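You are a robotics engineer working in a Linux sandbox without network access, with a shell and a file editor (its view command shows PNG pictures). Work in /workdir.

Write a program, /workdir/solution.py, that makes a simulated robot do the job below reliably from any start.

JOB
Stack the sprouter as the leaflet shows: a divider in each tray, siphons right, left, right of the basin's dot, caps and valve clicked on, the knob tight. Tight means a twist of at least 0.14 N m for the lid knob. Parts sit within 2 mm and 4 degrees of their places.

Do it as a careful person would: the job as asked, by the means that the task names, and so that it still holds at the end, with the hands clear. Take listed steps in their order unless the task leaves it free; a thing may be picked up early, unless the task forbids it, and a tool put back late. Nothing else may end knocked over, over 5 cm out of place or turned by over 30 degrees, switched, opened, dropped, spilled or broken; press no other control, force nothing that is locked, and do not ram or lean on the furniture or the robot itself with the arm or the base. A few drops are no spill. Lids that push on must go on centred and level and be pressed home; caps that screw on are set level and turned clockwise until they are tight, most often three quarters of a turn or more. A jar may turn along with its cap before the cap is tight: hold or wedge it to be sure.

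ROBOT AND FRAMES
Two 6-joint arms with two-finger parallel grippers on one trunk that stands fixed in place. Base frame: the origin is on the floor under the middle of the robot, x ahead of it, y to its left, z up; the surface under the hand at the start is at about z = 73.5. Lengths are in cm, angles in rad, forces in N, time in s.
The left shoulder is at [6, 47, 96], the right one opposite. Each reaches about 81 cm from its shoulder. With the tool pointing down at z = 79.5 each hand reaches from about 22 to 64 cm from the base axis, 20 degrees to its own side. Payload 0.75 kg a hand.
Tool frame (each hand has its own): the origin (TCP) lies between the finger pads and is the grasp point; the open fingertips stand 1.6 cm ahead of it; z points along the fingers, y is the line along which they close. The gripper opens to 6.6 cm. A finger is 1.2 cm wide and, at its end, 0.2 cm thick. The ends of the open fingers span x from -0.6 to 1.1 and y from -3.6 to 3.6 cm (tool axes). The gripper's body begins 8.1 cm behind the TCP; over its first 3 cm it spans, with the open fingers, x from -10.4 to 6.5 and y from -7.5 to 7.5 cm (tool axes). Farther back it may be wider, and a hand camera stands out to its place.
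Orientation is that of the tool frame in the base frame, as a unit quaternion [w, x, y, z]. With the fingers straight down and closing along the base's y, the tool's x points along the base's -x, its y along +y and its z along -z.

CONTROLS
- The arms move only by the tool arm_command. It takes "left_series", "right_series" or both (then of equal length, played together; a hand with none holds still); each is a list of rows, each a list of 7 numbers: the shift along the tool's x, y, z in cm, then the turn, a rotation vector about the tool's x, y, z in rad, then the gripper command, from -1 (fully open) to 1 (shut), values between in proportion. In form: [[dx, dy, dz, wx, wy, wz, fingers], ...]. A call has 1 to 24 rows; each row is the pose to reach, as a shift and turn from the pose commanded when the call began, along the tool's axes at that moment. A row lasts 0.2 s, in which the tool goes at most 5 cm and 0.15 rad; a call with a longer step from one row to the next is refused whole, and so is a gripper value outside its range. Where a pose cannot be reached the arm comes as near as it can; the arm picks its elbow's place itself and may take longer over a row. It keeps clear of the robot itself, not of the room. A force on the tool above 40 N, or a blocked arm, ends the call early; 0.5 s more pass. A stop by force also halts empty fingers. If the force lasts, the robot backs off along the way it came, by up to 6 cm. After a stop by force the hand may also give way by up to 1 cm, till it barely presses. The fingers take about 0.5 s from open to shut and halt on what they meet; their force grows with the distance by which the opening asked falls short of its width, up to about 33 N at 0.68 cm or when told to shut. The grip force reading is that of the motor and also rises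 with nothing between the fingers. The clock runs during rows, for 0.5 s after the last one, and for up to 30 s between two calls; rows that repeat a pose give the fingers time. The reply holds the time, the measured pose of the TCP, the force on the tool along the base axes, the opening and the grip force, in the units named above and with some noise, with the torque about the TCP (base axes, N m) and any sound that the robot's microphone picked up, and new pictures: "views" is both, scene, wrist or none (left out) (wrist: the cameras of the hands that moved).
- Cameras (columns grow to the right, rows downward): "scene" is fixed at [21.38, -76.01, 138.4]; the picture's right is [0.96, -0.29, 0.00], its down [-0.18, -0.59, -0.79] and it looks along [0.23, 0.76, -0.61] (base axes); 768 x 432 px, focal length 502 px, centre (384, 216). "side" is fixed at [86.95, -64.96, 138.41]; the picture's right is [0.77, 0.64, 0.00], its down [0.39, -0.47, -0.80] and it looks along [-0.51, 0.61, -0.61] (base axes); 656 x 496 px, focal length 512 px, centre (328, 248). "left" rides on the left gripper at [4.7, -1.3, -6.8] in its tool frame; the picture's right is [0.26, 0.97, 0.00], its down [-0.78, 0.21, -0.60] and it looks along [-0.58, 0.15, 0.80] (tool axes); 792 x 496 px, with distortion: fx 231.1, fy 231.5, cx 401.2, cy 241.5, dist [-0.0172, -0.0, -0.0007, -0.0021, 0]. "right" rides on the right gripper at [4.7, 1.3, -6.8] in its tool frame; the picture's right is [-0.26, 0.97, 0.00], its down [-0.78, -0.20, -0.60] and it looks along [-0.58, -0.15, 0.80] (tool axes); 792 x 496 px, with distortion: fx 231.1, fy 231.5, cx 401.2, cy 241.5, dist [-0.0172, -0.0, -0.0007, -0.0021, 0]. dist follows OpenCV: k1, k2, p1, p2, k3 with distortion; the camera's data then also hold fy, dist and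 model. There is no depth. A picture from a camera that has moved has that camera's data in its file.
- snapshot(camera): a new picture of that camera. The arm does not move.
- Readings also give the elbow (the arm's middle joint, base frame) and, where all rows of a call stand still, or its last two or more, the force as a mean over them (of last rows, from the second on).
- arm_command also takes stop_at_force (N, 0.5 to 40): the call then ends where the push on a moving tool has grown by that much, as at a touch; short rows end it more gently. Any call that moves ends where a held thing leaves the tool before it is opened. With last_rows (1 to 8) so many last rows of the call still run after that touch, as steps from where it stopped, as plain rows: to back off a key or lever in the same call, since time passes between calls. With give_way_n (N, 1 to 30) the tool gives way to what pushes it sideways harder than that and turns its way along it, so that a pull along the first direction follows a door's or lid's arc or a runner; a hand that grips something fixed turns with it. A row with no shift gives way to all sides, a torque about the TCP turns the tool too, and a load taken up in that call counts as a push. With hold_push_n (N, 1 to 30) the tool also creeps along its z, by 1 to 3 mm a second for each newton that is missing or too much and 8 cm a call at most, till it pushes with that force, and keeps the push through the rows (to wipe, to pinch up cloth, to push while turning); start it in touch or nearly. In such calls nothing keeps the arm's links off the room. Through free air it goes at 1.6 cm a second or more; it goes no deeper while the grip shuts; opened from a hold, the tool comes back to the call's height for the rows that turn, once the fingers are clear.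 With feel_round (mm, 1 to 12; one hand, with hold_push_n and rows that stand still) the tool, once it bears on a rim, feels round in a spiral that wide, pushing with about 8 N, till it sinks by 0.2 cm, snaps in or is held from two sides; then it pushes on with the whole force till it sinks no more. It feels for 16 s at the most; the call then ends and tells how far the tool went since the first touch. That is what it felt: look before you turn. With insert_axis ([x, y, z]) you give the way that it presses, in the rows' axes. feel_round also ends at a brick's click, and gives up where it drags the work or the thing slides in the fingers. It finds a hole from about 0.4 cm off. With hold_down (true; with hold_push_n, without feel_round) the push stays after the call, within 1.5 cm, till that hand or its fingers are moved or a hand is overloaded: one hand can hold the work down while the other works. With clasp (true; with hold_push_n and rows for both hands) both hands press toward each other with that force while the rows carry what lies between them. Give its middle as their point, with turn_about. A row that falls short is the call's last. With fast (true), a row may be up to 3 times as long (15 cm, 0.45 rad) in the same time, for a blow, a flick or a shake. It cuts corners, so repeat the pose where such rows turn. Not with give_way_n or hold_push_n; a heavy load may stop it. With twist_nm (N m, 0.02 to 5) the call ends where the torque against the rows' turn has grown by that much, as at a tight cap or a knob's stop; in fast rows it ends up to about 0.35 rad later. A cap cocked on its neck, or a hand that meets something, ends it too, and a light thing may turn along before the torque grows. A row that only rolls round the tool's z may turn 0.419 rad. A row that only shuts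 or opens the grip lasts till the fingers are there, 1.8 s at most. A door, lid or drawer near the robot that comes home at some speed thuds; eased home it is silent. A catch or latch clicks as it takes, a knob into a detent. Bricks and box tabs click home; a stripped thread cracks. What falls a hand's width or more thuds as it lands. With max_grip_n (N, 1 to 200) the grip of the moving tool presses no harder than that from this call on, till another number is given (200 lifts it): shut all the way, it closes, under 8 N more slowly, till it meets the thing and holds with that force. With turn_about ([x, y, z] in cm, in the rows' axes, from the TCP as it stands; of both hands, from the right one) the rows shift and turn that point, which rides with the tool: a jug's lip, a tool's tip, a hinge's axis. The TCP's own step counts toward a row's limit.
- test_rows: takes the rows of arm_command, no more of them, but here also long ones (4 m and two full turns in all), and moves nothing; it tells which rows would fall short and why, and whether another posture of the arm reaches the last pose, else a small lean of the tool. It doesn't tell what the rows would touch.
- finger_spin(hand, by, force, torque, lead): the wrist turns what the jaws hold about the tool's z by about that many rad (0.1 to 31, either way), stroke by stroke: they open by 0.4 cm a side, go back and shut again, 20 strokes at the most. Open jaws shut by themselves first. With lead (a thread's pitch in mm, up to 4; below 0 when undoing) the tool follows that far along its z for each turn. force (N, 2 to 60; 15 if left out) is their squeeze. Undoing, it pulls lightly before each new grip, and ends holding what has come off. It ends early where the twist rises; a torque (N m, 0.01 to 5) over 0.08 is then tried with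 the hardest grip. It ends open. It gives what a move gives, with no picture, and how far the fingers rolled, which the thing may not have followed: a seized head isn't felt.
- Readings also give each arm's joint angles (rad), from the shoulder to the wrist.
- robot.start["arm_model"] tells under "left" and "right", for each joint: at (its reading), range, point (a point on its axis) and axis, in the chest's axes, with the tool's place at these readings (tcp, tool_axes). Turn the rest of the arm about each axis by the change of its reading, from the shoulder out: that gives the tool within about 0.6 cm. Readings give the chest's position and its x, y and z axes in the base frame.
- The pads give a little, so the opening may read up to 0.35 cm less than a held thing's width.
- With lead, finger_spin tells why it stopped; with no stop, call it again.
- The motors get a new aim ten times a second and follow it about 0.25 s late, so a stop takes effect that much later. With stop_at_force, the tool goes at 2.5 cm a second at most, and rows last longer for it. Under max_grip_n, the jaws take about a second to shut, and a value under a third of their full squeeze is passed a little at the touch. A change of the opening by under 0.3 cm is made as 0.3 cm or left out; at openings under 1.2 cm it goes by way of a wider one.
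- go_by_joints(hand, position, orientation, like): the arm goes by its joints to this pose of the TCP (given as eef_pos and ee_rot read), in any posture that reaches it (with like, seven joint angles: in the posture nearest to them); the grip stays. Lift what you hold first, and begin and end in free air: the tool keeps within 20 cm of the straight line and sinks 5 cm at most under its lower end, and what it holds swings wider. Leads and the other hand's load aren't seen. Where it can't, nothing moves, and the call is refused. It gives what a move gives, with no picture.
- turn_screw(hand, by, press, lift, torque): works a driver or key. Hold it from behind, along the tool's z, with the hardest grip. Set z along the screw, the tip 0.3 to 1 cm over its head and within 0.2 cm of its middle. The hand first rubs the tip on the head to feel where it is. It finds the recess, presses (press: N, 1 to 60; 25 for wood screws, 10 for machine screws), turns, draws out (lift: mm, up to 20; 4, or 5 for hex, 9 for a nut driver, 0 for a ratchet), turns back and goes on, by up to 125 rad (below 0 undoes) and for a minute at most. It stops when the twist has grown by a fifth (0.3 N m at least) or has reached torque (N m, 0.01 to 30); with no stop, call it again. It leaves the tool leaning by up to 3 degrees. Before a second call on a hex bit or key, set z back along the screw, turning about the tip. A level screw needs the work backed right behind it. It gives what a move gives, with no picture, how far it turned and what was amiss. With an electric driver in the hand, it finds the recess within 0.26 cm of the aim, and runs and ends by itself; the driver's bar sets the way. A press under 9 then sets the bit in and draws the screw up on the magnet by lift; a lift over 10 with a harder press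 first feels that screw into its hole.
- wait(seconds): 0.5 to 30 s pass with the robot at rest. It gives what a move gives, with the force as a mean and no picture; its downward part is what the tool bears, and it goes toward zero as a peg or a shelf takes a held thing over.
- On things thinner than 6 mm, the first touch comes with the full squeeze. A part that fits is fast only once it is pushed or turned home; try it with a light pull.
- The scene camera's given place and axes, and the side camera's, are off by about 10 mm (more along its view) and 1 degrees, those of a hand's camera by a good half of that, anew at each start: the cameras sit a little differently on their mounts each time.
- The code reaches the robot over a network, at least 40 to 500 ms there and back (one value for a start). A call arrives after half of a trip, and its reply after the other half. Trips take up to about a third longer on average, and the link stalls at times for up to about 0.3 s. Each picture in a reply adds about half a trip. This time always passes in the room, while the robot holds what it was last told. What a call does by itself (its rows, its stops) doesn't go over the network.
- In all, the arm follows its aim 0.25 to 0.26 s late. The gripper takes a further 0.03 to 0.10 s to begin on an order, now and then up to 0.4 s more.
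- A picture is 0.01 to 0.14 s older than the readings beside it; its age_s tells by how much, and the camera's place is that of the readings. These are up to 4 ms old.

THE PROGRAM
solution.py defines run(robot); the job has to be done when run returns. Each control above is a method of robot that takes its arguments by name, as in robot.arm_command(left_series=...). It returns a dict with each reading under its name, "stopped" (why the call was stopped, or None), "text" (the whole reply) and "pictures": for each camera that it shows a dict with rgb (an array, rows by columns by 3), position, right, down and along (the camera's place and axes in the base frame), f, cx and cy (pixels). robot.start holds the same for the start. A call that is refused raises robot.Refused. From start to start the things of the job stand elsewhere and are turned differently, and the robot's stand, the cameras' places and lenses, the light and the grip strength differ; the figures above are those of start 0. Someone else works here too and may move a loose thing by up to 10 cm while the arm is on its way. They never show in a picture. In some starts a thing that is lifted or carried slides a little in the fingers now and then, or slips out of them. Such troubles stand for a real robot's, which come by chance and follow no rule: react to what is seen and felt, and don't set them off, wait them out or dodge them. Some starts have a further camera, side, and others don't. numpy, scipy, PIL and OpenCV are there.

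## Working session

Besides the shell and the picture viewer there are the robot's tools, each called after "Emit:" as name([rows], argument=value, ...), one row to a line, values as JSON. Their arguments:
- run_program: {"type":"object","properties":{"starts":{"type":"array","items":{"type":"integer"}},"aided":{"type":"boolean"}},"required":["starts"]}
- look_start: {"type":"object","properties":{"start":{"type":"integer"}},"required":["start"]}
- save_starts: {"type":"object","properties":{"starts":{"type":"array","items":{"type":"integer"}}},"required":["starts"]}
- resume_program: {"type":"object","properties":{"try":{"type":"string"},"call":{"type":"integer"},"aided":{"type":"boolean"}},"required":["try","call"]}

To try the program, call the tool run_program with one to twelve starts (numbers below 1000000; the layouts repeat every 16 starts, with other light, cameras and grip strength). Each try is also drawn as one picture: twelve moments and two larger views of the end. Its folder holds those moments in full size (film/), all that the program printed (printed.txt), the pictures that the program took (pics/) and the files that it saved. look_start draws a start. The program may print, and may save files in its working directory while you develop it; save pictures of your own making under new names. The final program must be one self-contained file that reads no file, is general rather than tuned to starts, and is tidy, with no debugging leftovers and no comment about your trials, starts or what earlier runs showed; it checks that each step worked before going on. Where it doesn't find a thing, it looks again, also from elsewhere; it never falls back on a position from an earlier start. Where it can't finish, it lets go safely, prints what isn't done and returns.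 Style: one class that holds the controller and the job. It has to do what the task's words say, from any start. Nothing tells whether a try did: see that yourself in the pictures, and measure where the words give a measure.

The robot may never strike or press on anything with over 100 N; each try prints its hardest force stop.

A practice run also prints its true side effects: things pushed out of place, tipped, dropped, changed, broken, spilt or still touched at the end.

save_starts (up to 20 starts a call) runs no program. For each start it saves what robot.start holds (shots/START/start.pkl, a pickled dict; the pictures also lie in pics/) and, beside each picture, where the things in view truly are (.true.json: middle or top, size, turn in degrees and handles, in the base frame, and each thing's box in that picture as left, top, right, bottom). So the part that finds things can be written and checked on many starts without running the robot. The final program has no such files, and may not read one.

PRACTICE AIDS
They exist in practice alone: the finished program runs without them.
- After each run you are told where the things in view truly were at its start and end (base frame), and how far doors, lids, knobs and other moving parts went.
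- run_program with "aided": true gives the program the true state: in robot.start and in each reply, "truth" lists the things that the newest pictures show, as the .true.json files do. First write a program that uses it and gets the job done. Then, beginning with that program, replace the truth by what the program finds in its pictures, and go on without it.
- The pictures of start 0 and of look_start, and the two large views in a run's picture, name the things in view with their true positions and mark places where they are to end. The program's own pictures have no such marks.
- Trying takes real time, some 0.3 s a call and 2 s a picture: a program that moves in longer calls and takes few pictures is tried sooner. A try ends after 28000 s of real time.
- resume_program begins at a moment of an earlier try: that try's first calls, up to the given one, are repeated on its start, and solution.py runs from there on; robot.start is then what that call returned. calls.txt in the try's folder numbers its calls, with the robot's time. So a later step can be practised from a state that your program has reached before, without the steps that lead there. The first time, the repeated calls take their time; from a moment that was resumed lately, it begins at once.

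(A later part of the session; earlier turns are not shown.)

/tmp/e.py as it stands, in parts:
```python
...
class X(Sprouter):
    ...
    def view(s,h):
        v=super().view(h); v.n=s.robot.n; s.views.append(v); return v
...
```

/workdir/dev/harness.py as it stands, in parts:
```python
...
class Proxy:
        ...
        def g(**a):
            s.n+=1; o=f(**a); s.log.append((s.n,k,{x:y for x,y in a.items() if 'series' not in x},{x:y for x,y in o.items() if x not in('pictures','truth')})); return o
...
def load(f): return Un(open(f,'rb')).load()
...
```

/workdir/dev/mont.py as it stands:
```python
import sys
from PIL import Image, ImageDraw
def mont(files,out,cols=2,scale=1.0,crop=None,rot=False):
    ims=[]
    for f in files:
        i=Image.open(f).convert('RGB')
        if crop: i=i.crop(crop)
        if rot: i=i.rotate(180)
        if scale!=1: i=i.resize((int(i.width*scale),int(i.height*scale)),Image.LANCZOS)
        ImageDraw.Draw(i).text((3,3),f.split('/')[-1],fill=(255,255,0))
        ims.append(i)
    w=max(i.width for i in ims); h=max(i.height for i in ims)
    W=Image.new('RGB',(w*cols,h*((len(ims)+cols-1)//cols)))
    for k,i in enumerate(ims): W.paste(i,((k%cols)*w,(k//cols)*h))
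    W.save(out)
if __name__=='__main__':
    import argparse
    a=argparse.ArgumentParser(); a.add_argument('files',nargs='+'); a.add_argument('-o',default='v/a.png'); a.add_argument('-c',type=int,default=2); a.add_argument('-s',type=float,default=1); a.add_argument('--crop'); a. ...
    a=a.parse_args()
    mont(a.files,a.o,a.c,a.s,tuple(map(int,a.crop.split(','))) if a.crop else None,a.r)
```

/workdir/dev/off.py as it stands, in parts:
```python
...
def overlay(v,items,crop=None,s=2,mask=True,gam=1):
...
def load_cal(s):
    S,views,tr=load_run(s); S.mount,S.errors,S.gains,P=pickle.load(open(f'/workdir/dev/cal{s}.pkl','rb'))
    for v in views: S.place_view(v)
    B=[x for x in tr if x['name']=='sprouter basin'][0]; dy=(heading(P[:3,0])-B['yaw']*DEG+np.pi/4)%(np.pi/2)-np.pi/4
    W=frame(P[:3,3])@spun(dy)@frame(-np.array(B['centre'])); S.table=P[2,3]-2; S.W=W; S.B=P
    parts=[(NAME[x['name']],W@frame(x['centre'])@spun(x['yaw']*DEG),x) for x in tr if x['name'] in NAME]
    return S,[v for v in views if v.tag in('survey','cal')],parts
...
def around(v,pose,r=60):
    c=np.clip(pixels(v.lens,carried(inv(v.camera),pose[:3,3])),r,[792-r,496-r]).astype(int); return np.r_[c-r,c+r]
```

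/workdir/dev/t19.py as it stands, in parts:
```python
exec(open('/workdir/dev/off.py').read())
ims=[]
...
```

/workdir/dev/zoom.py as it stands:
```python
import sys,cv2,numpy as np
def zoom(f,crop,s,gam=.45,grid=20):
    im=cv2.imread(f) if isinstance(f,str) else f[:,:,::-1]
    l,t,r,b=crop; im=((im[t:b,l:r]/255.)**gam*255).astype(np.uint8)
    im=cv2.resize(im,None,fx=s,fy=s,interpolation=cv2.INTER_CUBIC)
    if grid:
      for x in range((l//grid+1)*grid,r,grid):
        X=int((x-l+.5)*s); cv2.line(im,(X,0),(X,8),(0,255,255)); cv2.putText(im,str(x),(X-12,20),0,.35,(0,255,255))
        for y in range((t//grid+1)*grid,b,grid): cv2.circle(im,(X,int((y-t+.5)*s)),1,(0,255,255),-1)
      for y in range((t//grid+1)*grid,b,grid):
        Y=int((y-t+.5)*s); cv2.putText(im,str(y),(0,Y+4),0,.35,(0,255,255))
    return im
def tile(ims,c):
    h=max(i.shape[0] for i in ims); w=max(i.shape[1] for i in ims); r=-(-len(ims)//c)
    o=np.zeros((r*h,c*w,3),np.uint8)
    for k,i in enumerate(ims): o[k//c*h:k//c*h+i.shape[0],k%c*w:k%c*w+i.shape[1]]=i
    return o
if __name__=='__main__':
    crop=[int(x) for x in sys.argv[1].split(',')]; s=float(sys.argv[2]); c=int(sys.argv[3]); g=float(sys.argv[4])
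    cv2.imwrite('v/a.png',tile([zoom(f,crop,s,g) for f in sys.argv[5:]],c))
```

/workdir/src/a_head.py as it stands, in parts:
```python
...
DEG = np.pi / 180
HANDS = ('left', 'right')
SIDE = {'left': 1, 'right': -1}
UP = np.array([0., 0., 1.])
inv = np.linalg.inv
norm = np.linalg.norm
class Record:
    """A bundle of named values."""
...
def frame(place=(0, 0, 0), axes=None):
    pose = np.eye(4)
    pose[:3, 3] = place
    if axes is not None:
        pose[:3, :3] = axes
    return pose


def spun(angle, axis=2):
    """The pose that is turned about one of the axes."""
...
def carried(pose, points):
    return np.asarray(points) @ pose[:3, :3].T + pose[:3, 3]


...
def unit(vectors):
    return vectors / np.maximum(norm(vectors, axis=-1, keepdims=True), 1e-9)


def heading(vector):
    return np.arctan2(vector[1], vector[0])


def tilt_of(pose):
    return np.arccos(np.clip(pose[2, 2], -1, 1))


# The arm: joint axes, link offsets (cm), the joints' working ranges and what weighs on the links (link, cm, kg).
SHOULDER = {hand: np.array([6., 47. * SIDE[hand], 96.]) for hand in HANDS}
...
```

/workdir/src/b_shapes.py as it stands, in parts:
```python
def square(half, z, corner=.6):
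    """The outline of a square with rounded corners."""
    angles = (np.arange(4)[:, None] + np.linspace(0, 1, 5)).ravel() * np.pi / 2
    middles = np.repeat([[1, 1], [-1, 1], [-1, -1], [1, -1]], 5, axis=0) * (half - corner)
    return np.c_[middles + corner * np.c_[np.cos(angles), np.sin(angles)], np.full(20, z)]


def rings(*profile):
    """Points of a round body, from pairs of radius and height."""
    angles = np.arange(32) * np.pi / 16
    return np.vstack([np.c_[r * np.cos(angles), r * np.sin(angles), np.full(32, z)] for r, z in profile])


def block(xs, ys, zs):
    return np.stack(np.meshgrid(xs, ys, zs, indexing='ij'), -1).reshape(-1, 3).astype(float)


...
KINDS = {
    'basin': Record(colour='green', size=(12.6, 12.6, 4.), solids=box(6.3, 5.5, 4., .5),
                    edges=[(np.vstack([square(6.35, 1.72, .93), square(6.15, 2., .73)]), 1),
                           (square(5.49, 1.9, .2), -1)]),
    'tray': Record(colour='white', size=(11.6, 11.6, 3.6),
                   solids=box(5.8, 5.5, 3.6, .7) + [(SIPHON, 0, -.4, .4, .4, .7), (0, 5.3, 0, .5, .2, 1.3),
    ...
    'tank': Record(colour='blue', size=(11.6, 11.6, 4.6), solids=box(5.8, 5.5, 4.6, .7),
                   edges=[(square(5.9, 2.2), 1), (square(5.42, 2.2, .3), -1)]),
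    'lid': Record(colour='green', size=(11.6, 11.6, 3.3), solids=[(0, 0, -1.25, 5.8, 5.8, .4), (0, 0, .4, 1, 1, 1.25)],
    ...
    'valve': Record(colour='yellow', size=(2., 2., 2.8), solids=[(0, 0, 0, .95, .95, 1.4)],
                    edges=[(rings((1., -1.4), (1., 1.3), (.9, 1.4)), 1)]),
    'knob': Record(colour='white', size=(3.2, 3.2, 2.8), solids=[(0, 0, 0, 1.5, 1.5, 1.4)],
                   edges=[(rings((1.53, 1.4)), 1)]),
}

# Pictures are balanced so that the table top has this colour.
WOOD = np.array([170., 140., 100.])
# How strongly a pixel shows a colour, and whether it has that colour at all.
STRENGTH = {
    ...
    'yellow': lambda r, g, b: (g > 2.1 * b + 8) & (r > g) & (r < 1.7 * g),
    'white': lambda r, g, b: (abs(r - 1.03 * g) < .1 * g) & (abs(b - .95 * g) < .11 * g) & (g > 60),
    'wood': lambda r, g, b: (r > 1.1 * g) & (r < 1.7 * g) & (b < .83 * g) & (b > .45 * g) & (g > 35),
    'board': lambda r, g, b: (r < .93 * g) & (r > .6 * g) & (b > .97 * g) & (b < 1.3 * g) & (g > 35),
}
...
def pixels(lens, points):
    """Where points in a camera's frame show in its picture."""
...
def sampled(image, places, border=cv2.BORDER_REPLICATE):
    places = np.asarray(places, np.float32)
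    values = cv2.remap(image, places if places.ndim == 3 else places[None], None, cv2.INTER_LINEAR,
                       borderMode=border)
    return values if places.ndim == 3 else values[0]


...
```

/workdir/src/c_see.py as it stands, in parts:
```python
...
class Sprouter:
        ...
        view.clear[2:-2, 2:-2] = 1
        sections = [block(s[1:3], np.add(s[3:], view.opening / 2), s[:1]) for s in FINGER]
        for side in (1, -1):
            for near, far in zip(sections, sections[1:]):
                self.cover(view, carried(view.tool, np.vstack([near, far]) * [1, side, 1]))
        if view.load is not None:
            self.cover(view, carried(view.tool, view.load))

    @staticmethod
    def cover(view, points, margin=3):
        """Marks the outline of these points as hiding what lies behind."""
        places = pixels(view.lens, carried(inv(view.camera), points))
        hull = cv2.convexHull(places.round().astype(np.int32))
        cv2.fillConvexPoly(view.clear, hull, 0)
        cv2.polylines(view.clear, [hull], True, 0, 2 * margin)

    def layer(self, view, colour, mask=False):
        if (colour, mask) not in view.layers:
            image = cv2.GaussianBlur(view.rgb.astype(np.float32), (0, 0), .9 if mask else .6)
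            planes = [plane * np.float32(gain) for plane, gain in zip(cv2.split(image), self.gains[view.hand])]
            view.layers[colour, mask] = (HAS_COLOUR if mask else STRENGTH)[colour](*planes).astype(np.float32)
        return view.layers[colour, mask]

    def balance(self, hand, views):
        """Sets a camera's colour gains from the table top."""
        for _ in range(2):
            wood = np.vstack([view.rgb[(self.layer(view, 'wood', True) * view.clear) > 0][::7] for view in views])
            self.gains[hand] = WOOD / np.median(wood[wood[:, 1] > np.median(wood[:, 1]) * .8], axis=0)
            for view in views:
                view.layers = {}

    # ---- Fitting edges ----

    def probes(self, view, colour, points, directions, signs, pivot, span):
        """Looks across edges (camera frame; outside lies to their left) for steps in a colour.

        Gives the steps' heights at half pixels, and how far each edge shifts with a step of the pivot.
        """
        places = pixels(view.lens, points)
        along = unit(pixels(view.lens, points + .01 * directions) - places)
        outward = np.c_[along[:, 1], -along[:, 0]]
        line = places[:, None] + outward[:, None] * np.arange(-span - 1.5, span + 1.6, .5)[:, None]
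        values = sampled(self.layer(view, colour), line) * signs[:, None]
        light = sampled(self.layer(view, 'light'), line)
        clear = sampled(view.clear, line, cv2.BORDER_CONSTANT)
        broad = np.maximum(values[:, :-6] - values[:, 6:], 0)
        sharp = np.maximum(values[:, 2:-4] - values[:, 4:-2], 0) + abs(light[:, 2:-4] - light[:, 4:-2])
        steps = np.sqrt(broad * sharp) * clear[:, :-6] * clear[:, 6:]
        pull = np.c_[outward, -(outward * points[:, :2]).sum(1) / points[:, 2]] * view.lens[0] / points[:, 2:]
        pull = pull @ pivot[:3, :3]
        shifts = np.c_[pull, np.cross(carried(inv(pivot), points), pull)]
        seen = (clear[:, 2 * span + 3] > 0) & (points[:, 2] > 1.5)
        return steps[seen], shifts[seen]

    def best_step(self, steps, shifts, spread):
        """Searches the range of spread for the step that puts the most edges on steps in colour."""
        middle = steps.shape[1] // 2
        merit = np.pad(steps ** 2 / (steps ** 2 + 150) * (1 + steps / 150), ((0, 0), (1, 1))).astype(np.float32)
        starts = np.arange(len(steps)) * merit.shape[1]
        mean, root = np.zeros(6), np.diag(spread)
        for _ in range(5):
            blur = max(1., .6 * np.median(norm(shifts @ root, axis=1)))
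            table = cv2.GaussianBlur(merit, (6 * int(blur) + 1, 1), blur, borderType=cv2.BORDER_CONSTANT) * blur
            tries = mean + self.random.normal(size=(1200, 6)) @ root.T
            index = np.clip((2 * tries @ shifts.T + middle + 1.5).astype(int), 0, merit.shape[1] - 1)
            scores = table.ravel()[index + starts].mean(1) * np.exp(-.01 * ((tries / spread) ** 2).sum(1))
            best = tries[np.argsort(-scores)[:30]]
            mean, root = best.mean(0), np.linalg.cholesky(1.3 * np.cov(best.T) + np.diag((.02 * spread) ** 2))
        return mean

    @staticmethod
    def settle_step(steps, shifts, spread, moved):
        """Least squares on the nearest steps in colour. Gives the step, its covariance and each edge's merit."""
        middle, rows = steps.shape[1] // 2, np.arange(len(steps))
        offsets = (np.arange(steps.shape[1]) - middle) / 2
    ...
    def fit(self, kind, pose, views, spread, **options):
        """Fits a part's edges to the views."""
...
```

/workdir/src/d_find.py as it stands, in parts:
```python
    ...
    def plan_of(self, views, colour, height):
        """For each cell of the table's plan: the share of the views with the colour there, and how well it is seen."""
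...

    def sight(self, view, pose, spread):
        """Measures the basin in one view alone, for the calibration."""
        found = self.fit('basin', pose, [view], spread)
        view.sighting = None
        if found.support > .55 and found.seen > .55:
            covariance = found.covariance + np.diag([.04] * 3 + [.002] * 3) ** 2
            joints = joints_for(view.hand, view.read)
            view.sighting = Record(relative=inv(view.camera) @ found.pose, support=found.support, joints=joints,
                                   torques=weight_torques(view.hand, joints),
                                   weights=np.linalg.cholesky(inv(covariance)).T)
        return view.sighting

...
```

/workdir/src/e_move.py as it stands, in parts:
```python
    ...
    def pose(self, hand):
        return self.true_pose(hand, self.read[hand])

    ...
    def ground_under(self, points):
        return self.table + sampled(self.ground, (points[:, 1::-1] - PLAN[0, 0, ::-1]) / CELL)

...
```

View /workdir/v/a.png

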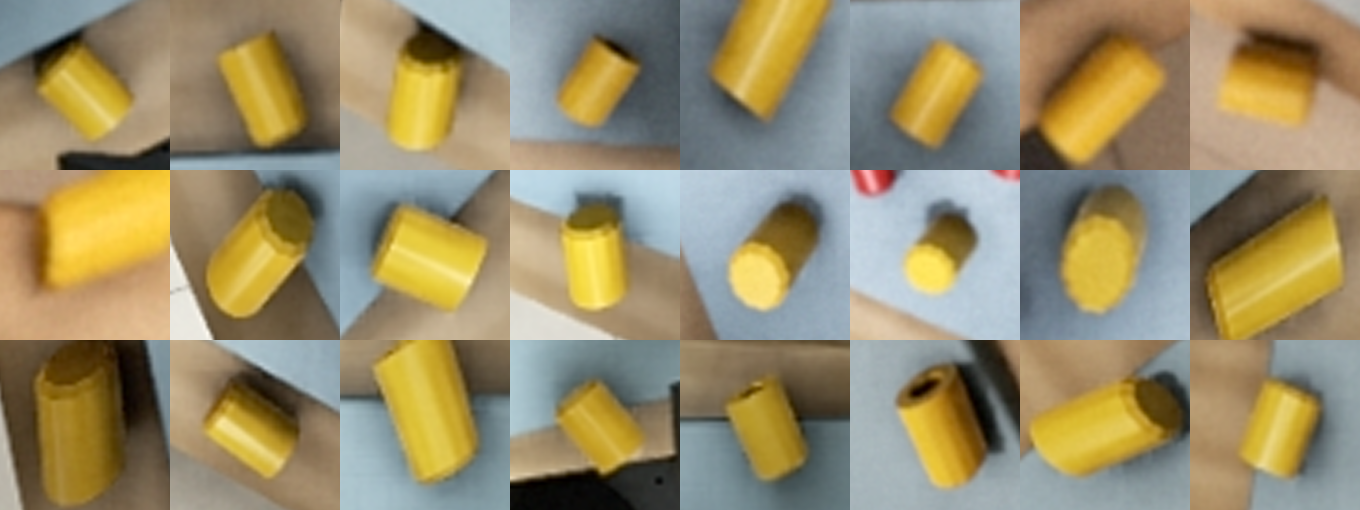

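```bash
cd /workdir && export OMP_NUM_THREADS=1 OPENBLAS_NUM_THREADS=1 && python3 - <<'E'
a=open('src/a_head.py').read()
a=a.replace('''# The arm: joint axes''','''def along(place, axis):
    """The pose of a round part with this axis; where it lies, its x points up."""
    side = unit(np.cross(axis, UP)) if abs(axis[2]) < .9 else unit(np.cross(axis, [1, 0, 0]))
    return frame(place, np.array([np.cross(side, axis), side, axis]).T)


# The arm: joint axes''')
open('src/a_head.py','w').write(a)
b=open('src/b_shapes.py').read()
b=b.replace("edges=[(rings((1., -1.4), (1., 1.3), (.9, 1.4)), 1)]","edges=[(rings((1., -1.4), (1., 1.25), (.87, 1.4)), 1)]")
b=b.replace("# Pictures are balanced","ROUND = ('cap', 'valve', 'knob')\n\n# Pictures are balanced")
open('src/b_shapes.py','w').write(b)
d=open('src/d_find.py').read()
d=d.replace('''    def sight(self''','''    @staticmethod
    def views_on(place, views, count):
        """The views that show a place best."""
        def worth(view):
            point = carried(inv(view.camera), [place])
            clear = sampled(view.clear, pixels(view.lens, point), cv2.BORDER_CONSTANT)[0] * (point[0, 2] > 3)
            return (clear + .01) * (view.camera[2, 3] - place[2]) / norm(point) ** 2

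        return sorted(views, key=worth, reverse=True)[:count]

    def shown(self, view, colour, points, mask=False):
        """A colour's values at the points that a view shows."""
        points = carried(inv(view.camera), points)
        places = pixels(view.lens, points)
        clear = (sampled(view.clear, places, cv2.BORDER_CONSTANT) > 0) & (points[:, 2] > 1.5)
        return sampled(self.layer(view, colour, mask), places)[clear]

    def rate(self, kind, pose, views, spread, **options):
        """Fits a part, and scores the fit by its edges and its colour."""
        found = self.fit(kind, pose, views, spread, **options)
        body = block(*np.outer(KINDS[kind].size, [-.28, 0, .28])) * [1, 1, kind != 'lid'] - [0, 0, kind == 'lid']
        colour = np.hstack([self.shown(view, KINDS[kind].colour, carried(found.pose, body), True) for view in views])
        found.score = found.support * np.sqrt(colour.sum() / (len(colour) + 1)) * min(1, found.seen / .3)
        return found

    def examine(self, kind, hint, views):
        """The best fit near a hint, of the ways in which such a part can rest."""
        size, place = KINDS[kind].size, hint[:3, 3]
        floor = np.r_[place[:2], self.ground_under(place[None])[0]]
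        views = self.views_on(place, views, 4)
        if kind not in ROUND:
            start = frame(floor + size[2] / 2 * UP, hint[:3, :3])
            tilts = (.01,) if kind == 'divider' else (.01, .1)
            fits = [self.rate(kind, start, views, [.7, .7, .15 + 3 * tilt, tilt, tilt, .08]) for tilt in tilts]
        else:
            starts = [along(floor + size[2] / 2 * UP, UP)] + [
                along(floor + size[0] / 2 * UP, spun(yaw * DEG)[:3, 0]) for yaw in range(0, 180, 45)]
            fits = [self.rate(kind, start, views, [.5, .5, .3, .02, .02, .25]) for start in starts]
        best = max(fits, key=lambda found: found.score)
        return self.rate(kind, best.pose, views, [.2, .2, .2, .03, .03, .03])

    def overlaps(self, kind, pose, parts):
        """Whether a part at this pose would take the room of one of these."""
        inner = carried(pose, block(*np.outer(KINDS[kind].size, [-.3, 0, .3])))
        return any((abs(carried(inv(part.pose), inner))[:, :2] < np.array(KINDS[part.kind].size[:2]) / 2 + .1)
                   .all(1).any() for part in parts)

    def find(self, kind, views, count, known):
        """Up to count parts of a kind that the views show, beside the known parts."""
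        height = self.table + (1.3 if kind == 'lid' else .8 + KINDS[kind].size[2] / 2)
        hints = [hint for hint in self.hints(kind, views, height, count + 12) if not self.overlaps(kind, hint, known)]
        fits, parts = [self.examine(kind, hint, views) for hint in hints[:count + 2]], []
        for found in sorted(fits, key=lambda found: -found.score):
            if found.score > SURE and len(parts) < count and not self.overlaps(kind, found.pose, known + parts):
                parts.append(Record(kind=kind, pose=found.pose, score=found.score))
        self.last_fits = fits
        return parts

    def sight(self''')
open('src/d_find.py','w').write(d)
b=open('src/b_shapes.py').read()
b=b.replace("ROUND = (","SURE = .25\nROUND = (")
open('src/b_shapes.py','w').write(b)
E
cat > dev/t20.py <<'E'
exec(open('/workdir/dev/off.py').read())
for s in map(int,sys.argv[1:]):
    S,views,parts=load_cal(s); t=time.time()
    b,seen=S.plan_of(views,'board',S.table+1); w,_=S.plan_of(views,'wood',S.table)
    S.ground=np.float32(cv2.GaussianBlur(b-w,(0,0),1)>0)
    cv2.imwrite(f'v/g{s}.png',np.uint8(np.dstack([b,S.ground*.4,w])*255*seen[...,None])[::-1,::-1])
    known=[Record(kind='basin',pose=S.B)]
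    for kind,n in (('tank',1),('tray',3),('lid',1),('divider',3),('cap',3),('valve',1),('knob',1)):
        F=S.find(kind,views,n,known); known+=F; out=[]
        for f in F:
            k,P,x=min([p for p in parts if p[0]==kind],key=lambda p:norm(p[1][:3,3]-f.pose[:3,3]))
            per=90 if kind in('tank','tray','lid') else 180
            out.append(f"{f.score:.2f}{(f.pose[:3,3]-P[:3,3]).round(1)}t{tilt_of(f.pose)/DEG:.0f}/{x['tilt']}"+(f"y{(heading(f.pose[:3,0])/DEG-x['yaw']+per/2)%per-per/2:.0f}" if kind not in ROUND else ''))
        rest=[round(float(f.score),2) for f in S.last_fits if not any(f.pose is g.pose for g in F)]
        print(s,kind,'MISSING' if len(F)<n else '',' '.join(out).replace('  ',' '),'rest',rest)
    print('time',round(time.time()-t,1))
E
(python3 dev/t20.py 0 1 2 3 > /tmp/o1 2>&1 &  python3 dev/t20.py 5 6 8 11 > /tmp/o2 2>&1; wait); cat /tmp/o1 /tmp/o2; python3 dev/mont.py v/g{0,1,2,3,5,6,8,11}.png -c 2 -s 1.9
```

```text
0 tank  0.42[-0. -0.1 -0.1]t1/0y-0 rest [0.09, 0.1]
0 tray  0.64[ 0. -0. -0.1]t0/0y-0 0.58[ 0.1 -0.1 -0.1]t0/0y0 0.53[ 0. -0. -0.1]t8/8y1 rest [0.14, 0.15]
0 lid  0.67[ 0.1 0.1 -0. ]t0/0y0 rest [0.3, 0.09]
0 divider  0.44[-0.  0.2 -0.1]t0/0y0 0.43[-0.1 0.1 -0.1]t0/0y0 0.41[-0.1 0.1 -0.1]t1/0y0 rest [0.0, 0.07]
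0 cap  0.59[-0.  0.2 -0.3]t2/0 0.57[ 0.  0.1 -0.2]t89/90 0.54[ 0.  0.2 -0.2]t2/0 rest [0.0, 0.0]
0 valve  0.53[ 0.  0.1 -0.1]t90/90 rest [0.0, 0.0]
0 knob  0.57[ 0.  0.1 -0.4]t2/0 rest [0.15, 0.31]
time 4.4
1 tank MISSING  rest [0.19, 0.2]
1 tray  0.62[-0. -0.1 -0.1]t1/0y-0 0.61[ 0.  0. -0.1]t0/0y0 0.59[-0.1 -0.1 -0.1]t0/0y0 rest [0.21, 0.13]
1 lid  0.68[ 0.2 0.1 -0.1]t0/0y-0 rest [0.15, 0.19]
1 divider  0.56[ 0.2 0. -0.1]t1/0y0 0.53[ 0.2 0.1 -0.2]t1/0y0 0.48[ 0.2 0. -0.2]t1/0y0 rest [0.0, 0.0]
1 cap  0.57[ 0.3 0. -0.3]t3/0 0.57[ 0.2 -0. -0.2]t2/0 0.56[ 0.2 0.1 -0.3]t3/0 rest [0.0, 0.0]
1 valve  0.56[ 0.2 0. -0.3]t91/90 rest [0.0, 0.0]
1 knob  0.51[ 0.1 0. -0.4]t2/0 rest [0.22, 0.26]
time 3.9
2 tank  0.48[ 0.3 -0.1 0.1]t0/0y0 rest [0.1, 0.07]
2 tray  0.64[ 0.2 0.1 -0. ]t1/0y0 0.56[0.4 0.1 0.1]t7/6y-0 0.50[ 0.3 -0. -0.1]t1/0y0 rest [0.11, 0.09]
2 lid  0.63[-0.1 -0. -0.1]t7/7y0 rest [0.04, 0.1]
2 divider  0.32[-0.3 0. -0.2]t1/0y0 0.26[-0.3 0. -0.2]t1/0y0 0.26[-0.3 0. -0.2]t1/0y0 rest [0.04, 0.02]
2 cap  0.43[-0.1 0.1 -0.2]t2/0 0.41[-0.2 0.1 -0.2]t6/0 0.38[-0.2 0.1 -0.1]t3/0 rest [0.0, 0.0]
2 valve  0.53[-0.2 0.3 -0.1]t87/90 rest [0.0, 0.0]
2 knob MISSING  rest [0.22, 0.23, 0.24]
time 3.8
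3 tank  0.36[ 0.1 0.1 -0.1]t6/7y-0 rest [0.11, 0.08]
3 tray  0.58[ 0. -0. -0.2]t1/0y-0 0.57[ 0.1 0.1 -0.2]t1/0y-1 0.49[ 0.1 -0. -0.2]t1/0y-0 rest [0.2, 0.11]
3 lid  0.78[ 0.1 0.2 -0.1]t0/0y0 rest [0.3, 0.09]
3 divider  0.57[ 0.  0.1 -0.2]t1/0y-0 0.49[ 0.1 0.1 -0.2]t2/0y-0 0.43[ 0.  0.1 -0.2]t1/0y-0 rest [0.0, 0.04]
3 cap  0.59[ 0.1 0.1 -0.2]t0/0 0.59[ 0.2 0.2 -0.2]t88/90 0.52[ 0.1 0.1 -0.2]t1/0 rest [0.0, 0.0]
3 valve  0.53[ 0.1 0.1 -0.1]t90/90 rest [0.0, 0.0]
3 knob  0.53[ 0.1 0. -0.4]t2/0 rest [0.17, 0.22]
time 3.8
5 tank  0.35[-0.5 -0. -0.2]t1/0y0 rest [0.1]
5 tray  0.69[-0.2 -0.2 -0.2]t0/0y-1 0.50[-0.6 -0.2 -0.2]t8/7y-0 0.47[-0.2 -0.1 -0.2]t0/0y-1 rest [0.21, 0.11]
5 lid  0.81[ 0.  0.1 -0.1]t0/0y-1 rest [0.23, 0.09]
5 divider  0.44[ 0.2 0.1 -0.2]t1/0y-1 0.42[ 0.2 0.1 -0.2]t0/0y-0 0.41[ 0.3 0.1 -0.2]t0/0y-1 rest [0.24, 0.24]
5 cap  0.47[ 0.2 -0. -0.2]t3/0 0.45[ 0.2 0.1 -0.1]t88/90 0.41[ 0.2 -0. -0.1]t88/90 rest [0.0, 0.0]
5 valve  0.58[ 0.2 -0. -0.2]t2/0 rest [0.0, 0.0]
5 knob  0.52[ 0.3 -0. -0.3]t4/0 rest [0.1, 0.22]
time 4.4
6 tank  0.40[ 0.3 -0.2 0. ]t11/11y-1 rest [0.16, 0.0]
6 tray  0.65[ 0.3 -0. -0.1]t1/0y-1 0.62[ 0.2 -0. -0.1]t0/0y-1 0.56[ 0.1 -0.2 -0.1]t1/0y-1 rest [0.16, 0.07]
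6 lid  0.78[-0.1 0. -0.1]t0/0y-1 rest [0.07, 0.19]
6 divider  0.43[-0.3 0. -0.2]t1/0y-1 0.41[-0.3 0. -0.2]t1/0y-1 0.39[-0.3 0. -0.2]t1/0y-1 rest [0.0, 0.0]
6 cap  0.66[-0.2 0.1 -0.2]t2/0 0.66[-0.2 0.1 -0.2]t89/90 0.64[-0.1 0.1 -0.2]t1/0 rest [0.0, 0.0]
6 valve  0.55[-0.2 0.2 -0.3]t92/90 rest [0.54, 0.0]
6 knob  0.64[-0.2 0.1 -0.5]t0/0 rest [0.25, 0.26]
time 3.8
8 tank  0.36[-0. -0.2 -0.1]t1/0y1 rest [0.31]
8 tray  0.65[ 0.1 -0. -0.1]t0/0y0 0.51[ 0.1 -0.1 -0.1]t1/0y0 0.51[ 0.1 -0.1 -0. ]t1/0y0 rest [0.13, 0.07]
8 lid  0.76[ 0.1 0.1 -0.1]t0/0y0 rest [0.0, 0.13]
8 divider  0.62[ 0.1 0.1 -0.2]t0/0y0 0.50[ 0.1 0. -0.3]t1/0y0 0.49[ 0.1 0. -0.3]t1/0y0 rest [0.2, 0.0]
8 cap  0.57[ 0.  0.1 -0.1]t88/90 0.55[ 0.2 0. -0.2]t0/0 0.54[ 0.1 0. -0.2]t2/0 rest [0.0, 0.0]
8 valve  0.55[ 0. -0. -0.1]t90/90 rest [0.0, 0.0]
8 knob  0.60[ 0.1 0.1 -0.5]t2/0 rest [0.2, 0.17]
time 3.6
11 tank  0.36[-0.4 0.1 -0.1]t0/0y0 rest [0.1, 0.16]
11 tray  0.68[-0.2 -0.1 -0.1]t0/0y-0 0.59[-0.1 0. -0.1]t0/0y-0 0.48[-0.3 -0.1 -0.1]t0/0y-0 rest [0.19, 0.13]
11 lid  0.76[ 0.1 0.2 -0. ]t0/0y-0 rest [0.13, 0.0]
11 divider  0.69[ 0.2 0.1 -0.1]t1/0y-1 0.68[ 0.2 0.1 -0.2]t2/0y-1 0.59[ 0.2 0.1 -0.2]t1/0y-1 rest [0.0, 0.35]
11 cap  0.65[ 0.2 0.1 -0.2]t4/0 0.60[ 0.2 0. -0.2]t1/0 0.59[ 0.1 0. -0.2]t2/0 rest [0.0, 0.0]
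11 valve  0.57[ 0.1 0.1 -0.1]t90/90 rest [0.0, 0.0]
11 knob  0.52[ 0.2 -0. -0.4]t2/0 rest [0.19, 0.35]
time 3.8
```

```bash
cd /workdir && export OMP_NUM_THREADS=1 OPENBLAS_NUM_THREADS=1 && cat > dev/t21.py <<'E'
exec(open('/workdir/dev/off.py').read())
ims=[]
for s,kind,R in ((1,'tank',9),(2,'knob',3.5),(2,'divider',8),(8,'tank',9)):
    S,views,parts=load_cal(s)
    P=[p for kk,p,x in parts if kk==kind][0]; vs=S.views_on(P[:3,3],views,4); f=S.rate(kind,P,vs,[.3,.3,.3,.02,.02,.02]); print(s,kind,f.score,f.support,f.seen,S.gains)
    for v in vs:
        r=int(231*R/norm(v.camera[:3,3]-P[:3,3])); ims.append(overlay(v,[(kind,f.pose)],around(v,P,r),140/r,True,.8))
        u=pixels(v.lens,carried(inv(v.camera),P[:3,3]+[0,0,1])).astype(int); print('   ',v.rgb[np.clip(u[1],0,495),np.clip(u[0],0,791)]*S.gains[v.hand])
cv2.imwrite('v/a.png',tile(ims,4))
E
python3 dev/t21.py
```

```text
1 tank 0.330389643929302 0.33191570054039793 3.55625 {'left': array([0.91, 0.94, 0.93]), 'right': array([0.97, 1.  , 1.  ])}
    [ 8.23 33.83 80.37]
    [ 17.37  49.8  110.28]
    [ 8.23 34.77 87.85]
    [10.97 39.46 92.52]
2 knob 0.4708065470148211 0.5056616703572756 4.0 {'left': array([0.84, 0.88, 0.91]), 'right': array([0.85, 0.9 , 0.91])}
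    [187.94 173.21 157.27]
    [179.4  163.33 145.45]
    [217.84 218.08 208.18]
    [205.88 196.54 186.36]
2 divider 0.31829360372632903 0.32526613654375264 4.0 {'left': array([0.84, 0.88, 0.91]), 'right': array([0.85, 0.9 , 0.91])}
    [ 63.22 100.51  63.64]
    [56.38 96.92 60.  ]
    [ 85.43 130.13  87.27]
    [ 77.74 110.38  80.91]
8 tank 0.3321236000296226 0.33373194570138004 3.7625 {'left': array([0.92, 0.87, 0.86]), 'right': array([0.86, 0.79, 0.76])}
    [ 27.72  67.83 131.9 ]
    [ 27.72  65.22 128.45]
    [ 18.48  54.78 117.24]
    [ 22.17  59.13 122.41]
```

View /workdir/v/a.png

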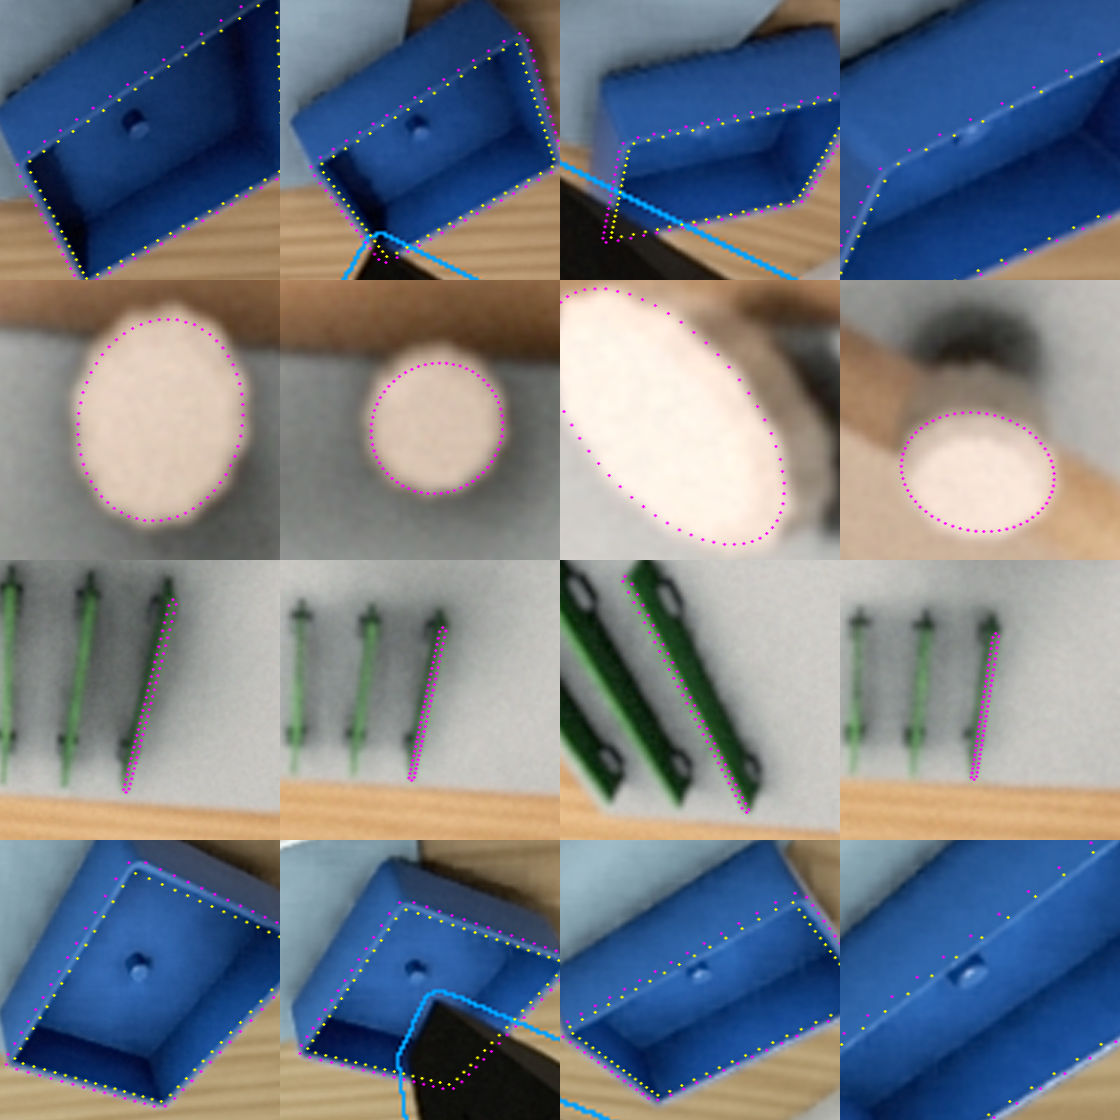

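```bash
cd /workdir && export OMP_NUM_THREADS=1 OPENBLAS_NUM_THREADS=1 && cat > dev/t22.py <<'E'
exec(open('/workdir/dev/off.py').read())
for s in (0,1,2,3,5,6,8,11):
    S,views,parts=load_cal(s); tr=pickle.load(open(f'runs/007_start{s}/log.pkl','rb'))[2]
    for h in HANDS:
        vs=[v for v in views if v.hand==h and v.tag=='survey']
        px=np.vstack([cv2.blur(v.rgb,(3,3))[v.clear>0][::5] for v in vs]).astype(float); px=px[px.max(1)<250]
        m=px.min(1); white=np.median(px[m>np.percentile(m,95)],0); g=white.mean()/white
        def col(P):
            c=[]
            for v in vs:
                p=carried(inv(v.camera),P); u=pixels(v.lens,p); ok=(sampled(v.clear,u,0)>0)&(p[:,2]>3); c.append(sampled(cv2.blur(v.rgb,(3,3)),u)[ok])
            c=np.vstack(c)*g; m=np.median(c,0); return f"{m[1]:4.0f} {m[0]/m[1]:.2f} {m[2]/m[1]:.2f}"
        b=[x for x in tr if 'board' in x['name'] and x['centre'][1]*SIDE[h]>0][0]; B=S.W@frame(b['centre'])@spun(b['yaw']*DEG)
        k='tray' if h=='left' else 'knob'; P=[p for kk,p,x in parts if kk==k][0]
        print(s,h[0],white,'board',col(carried(B,block(np.linspace(-12,12,9),[-12.5,12.5],[0.3]))),'wood',col(block(np.linspace(30,42,9),[S.B[1,3]+d for d in(-2,0,2)],[73.5])),k,col(carried(P,block([-.5,0,.5],[-.5,.5],[1.4 if k=='knob' else -1]))),'wgain',S.gains[h])
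E
python3 dev/t22.py
```

```text
0 l [199. 208. 207.] board  112 0.94 1.05 wood  125 0.46 0.56 tray  195 0.99 1.00 wgain [1.16 1.09 1.06]
0 r [197. 196. 190.] board  157 0.83 1.10 wood  125 0.35 0.43 knob  231 1.01 1.00 wgain [1.04 1.03 1.02]
1 l [236. 230. 224.] board  147 0.95 1.00 wood  162 1.18 0.76 tray  214 1.00 0.99 wgain [0.91 0.94 0.93]
1 r [213. 205. 200.] board  152 0.84 1.07 wood  139 1.19 0.73 knob  203 0.99 1.00 wgain [0.97 1.   1.  ]
2 l [243. 229. 219.] board  132 0.96 1.08 wood  178 1.13 0.76 tray  241 0.99 1.01 wgain [0.84 0.88 0.91]
2 r [241. 214. 195.] board  185 0.90 1.07 wood  140 1.22 0.71 knob  218 0.97 1.01 wgain [0.85 0.9  0.91]
3 l [203.  203.  200.5] board  128 0.85 1.11 wood  146 1.15 0.76 tray  213 1.00 1.00 wgain [1.09 1.07 1.05]
3 r [239. 242. 242.] board  173 0.82 1.07 wood  134 1.21 0.71 knob  254 1.01 1.00 wgain [0.83 0.77 0.72]
5 l [217. 218. 219.] board  122 0.88 1.20 wood  168 1.15 0.79 tray  229 1.00 1.00 wgain [1.   0.97 0.92]
5 r [244. 241. 242.] board  204 0.85 1.06 wood  140 1.22 0.74 knob  255 0.99 1.00 wgain [0.78 0.75 0.69]
6 l [223. 220. 218.] board  136 0.87 1.06 wood  168 1.16 0.78 tray  230 1.00 1.00 wgain [0.96 0.95 0.93]
6 r [221. 222. 215.] board  178 0.86 1.08 wood  130 1.22 0.80 knob  241 0.99 1.01 wgain [0.9  0.86 0.84]
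8 l [228. 232. 227.] board  152 0.96 1.08 wood  184 1.11 0.80 tray  234 0.99 1.01 wgain [0.92 0.87 0.86]
8 r [236. 241. 236.] board  190 0.89 1.07 wood  176 1.13 0.76 knob  242 1.00 1.03 wgain [0.86 0.79 0.76]
11 l [204. 195. 184.] board  108 0.97 1.06 wood  107 1.24 0.72 tray  176 1.01 0.98 wgain [1.16 1.26 1.37]
11 r [194. 189. 179.] board  123 0.84 1.09 wood   90 1.31 0.66 knob  221 0.98 1.02 wgain [1.18 1.18 1.16]
```

```bash
cd /workdir && export OMP_NUM_THREADS=1 OPENBLAS_NUM_THREADS=1 && python3 - <<'E'
b=open('src/b_shapes.py').read()
b=b.replace("""# Pictures are balanced so that the table top has this colour.
WOOD = np.array([170., 140., 100.])
""","")
b=b.replace("(abs(r - 1.03 * g) < .1 * g) & (abs(b - .95 * g) < .11 * g) & (g > 60)","(abs(b - r) < .11 * g) & (abs(2 * g - r - b) < .14 * g) & (g > 70)")
b=b.replace("(r > 1.1 * g) & (r < 1.7 * g) & (b < .83 * g) & (b > .45 * g) & (g > 35)","(r > 1.05 * g) & (r < 1.6 * g) & (b < .88 * g) & (b > .48 * g) & (g > 35)")
b=b.replace("(r < .93 * g) & (r > .6 * g) & (b > .97 * g) & (b < 1.3 * g) & (g > 35)","(b - r > .11 * g) & (r > .6 * g) & (b > g) & (b < 1.35 * g) & (g > 35)")
b=b.replace("edges=[(square(5.9, 2.2), 1), (square(5.42, 2.2, .3), -1)]","edges=[(np.vstack([square(5.83, 2.25), square(5.83, -1.9)]), 1), (square(5.45, 2.25, .3), -1)]")
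b=b.replace("edges=[(rings((1.53, 1.4)), 1)]","edges=[(rings((1.57, 1.15), (1.4, 1.4)), 1)]")
open('src/b_shapes.py','w').write(b)
c=open('src/c_see.py').read()
i=c.index("        \"\"\"Sets a camera's colour gains"); j=c.index("    # ---- Fitting edges")
c=c[:i]+'''        """Sets a camera's colour gains from the brightest white that it sees."""
        colours = np.vstack([cv2.blur(view.rgb, (3, 3))[view.clear > 0][::5] for view in views])
        colours = colours[colours.max(1) < 250]
        self.gains[hand] = 220 / np.median(colours[colours.min(1) >= np.percentile(colours.min(1), 95)], axis=0)

'''+c[j:]
open('src/c_see.py','w').write(c)
E
(python3 dev/t11.py 0 1 2 3 > /tmp/o1 &  python3 dev/t11.py 5 6 8 11 > /tmp/o2; wait); grep -hE "^[0-9]" /tmp/o1 /tmp/o2 | awk 'NR%3==0' | cut -c1-40
(python3 dev/t20.py 0 1 2 3 > /tmp/o1 2>&1 &  python3 dev/t20.py 5 6 8 11 > /tmp/o2 2>&1; wait); cat /tmp/o1 /tmp/o2 | grep -E "tank|knob|MISS"; python3 dev/mont.py v/g{0,1,2,3,5,6,8,11}.png -c 2 -s 1.9
```

```text
0 [-0.    0.5   0.15] 0.6 19 [2.3 1.7 1.
1 [-0.03  0.06  0.17] -0.5 19 [1.9 1.3 1
2 [-0.52 -0.25  0.04] 0.4 17 [4.5 1.3 2.
3 [ 0.93 -0.15  0.21] -0.1 20 [1.5 1.5 2
5 [ 0.37 -0.07  0.19] -0.6 20 [1.1 1.  2
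6 [ 0.65 -0.7   0.29] -0.4 21 [0.7 0.7 0
8 [0.02 0.32 0.09] 0.2 20 [1.5 2.2 1.8 1
11 [ 0.21 -0.29  0.32] -1.0 18 [2.3 1.5 
0 tank  0.42[ 0.1 -0.1 -0.2]t1/0y0 rest [0.15, 0.08]
0 knob  0.69[ 0.  0.1 -0.2]t0/0 rest [0.13, 0.1]
1 tank  0.43[-0.1 0.1 -0.1]t7/7y-0 rest [0.43]
1 knob  0.63[ 0.2 0. -0.2]t3/0 rest [0.29, 0.17]
2 tank  0.38[ 0.4 -0. -0. ]t0/0y1 rest [0.11, 0.08]
2 divider MISSING 0.31[-0.3 0. -0.2]t1/0y0 0.26[-0.3 0. -0.2]t1/0y0 rest [0.25, 0.03]
2 knob MISSING  rest [0.25, 0.14, 0.21]
3 tank  0.43[ 0.1 0.1 -0.2]t7/7y-0 rest [0.14, 0.08]
3 knob  0.62[ 0.1 0.1 -0.2]t1/0 rest [0.16, 0.1]
5 tank  0.30[-0.4 -0. -0.2]t0/0y0 rest [0.1]
5 knob  0.59[ 0.3 0. -0.2]t2/0 rest [0.2, 0.13]
6 tank  0.44[ 0.5 -0.2 -0. ]t11/11y-1 rest [0.22, 0.0]
6 knob  0.73[-0.2 0.2 -0.3]t2/0 rest [0.22, 0.17]
8 tank  0.37[ 0.2 -0. -0.2]t2/0y1 rest [0.36]
8 knob  0.61[ 0.1 0. -0.3]t1/0 rest [0.21, 0.2]
11 tank  0.40[-0.3 0.2 -0.1]t0/0y0 rest [0.12, 0.09]
11 knob  0.53[ 0.2 -0. -0.2]t0/0 rest [0.34, 0.34]
```

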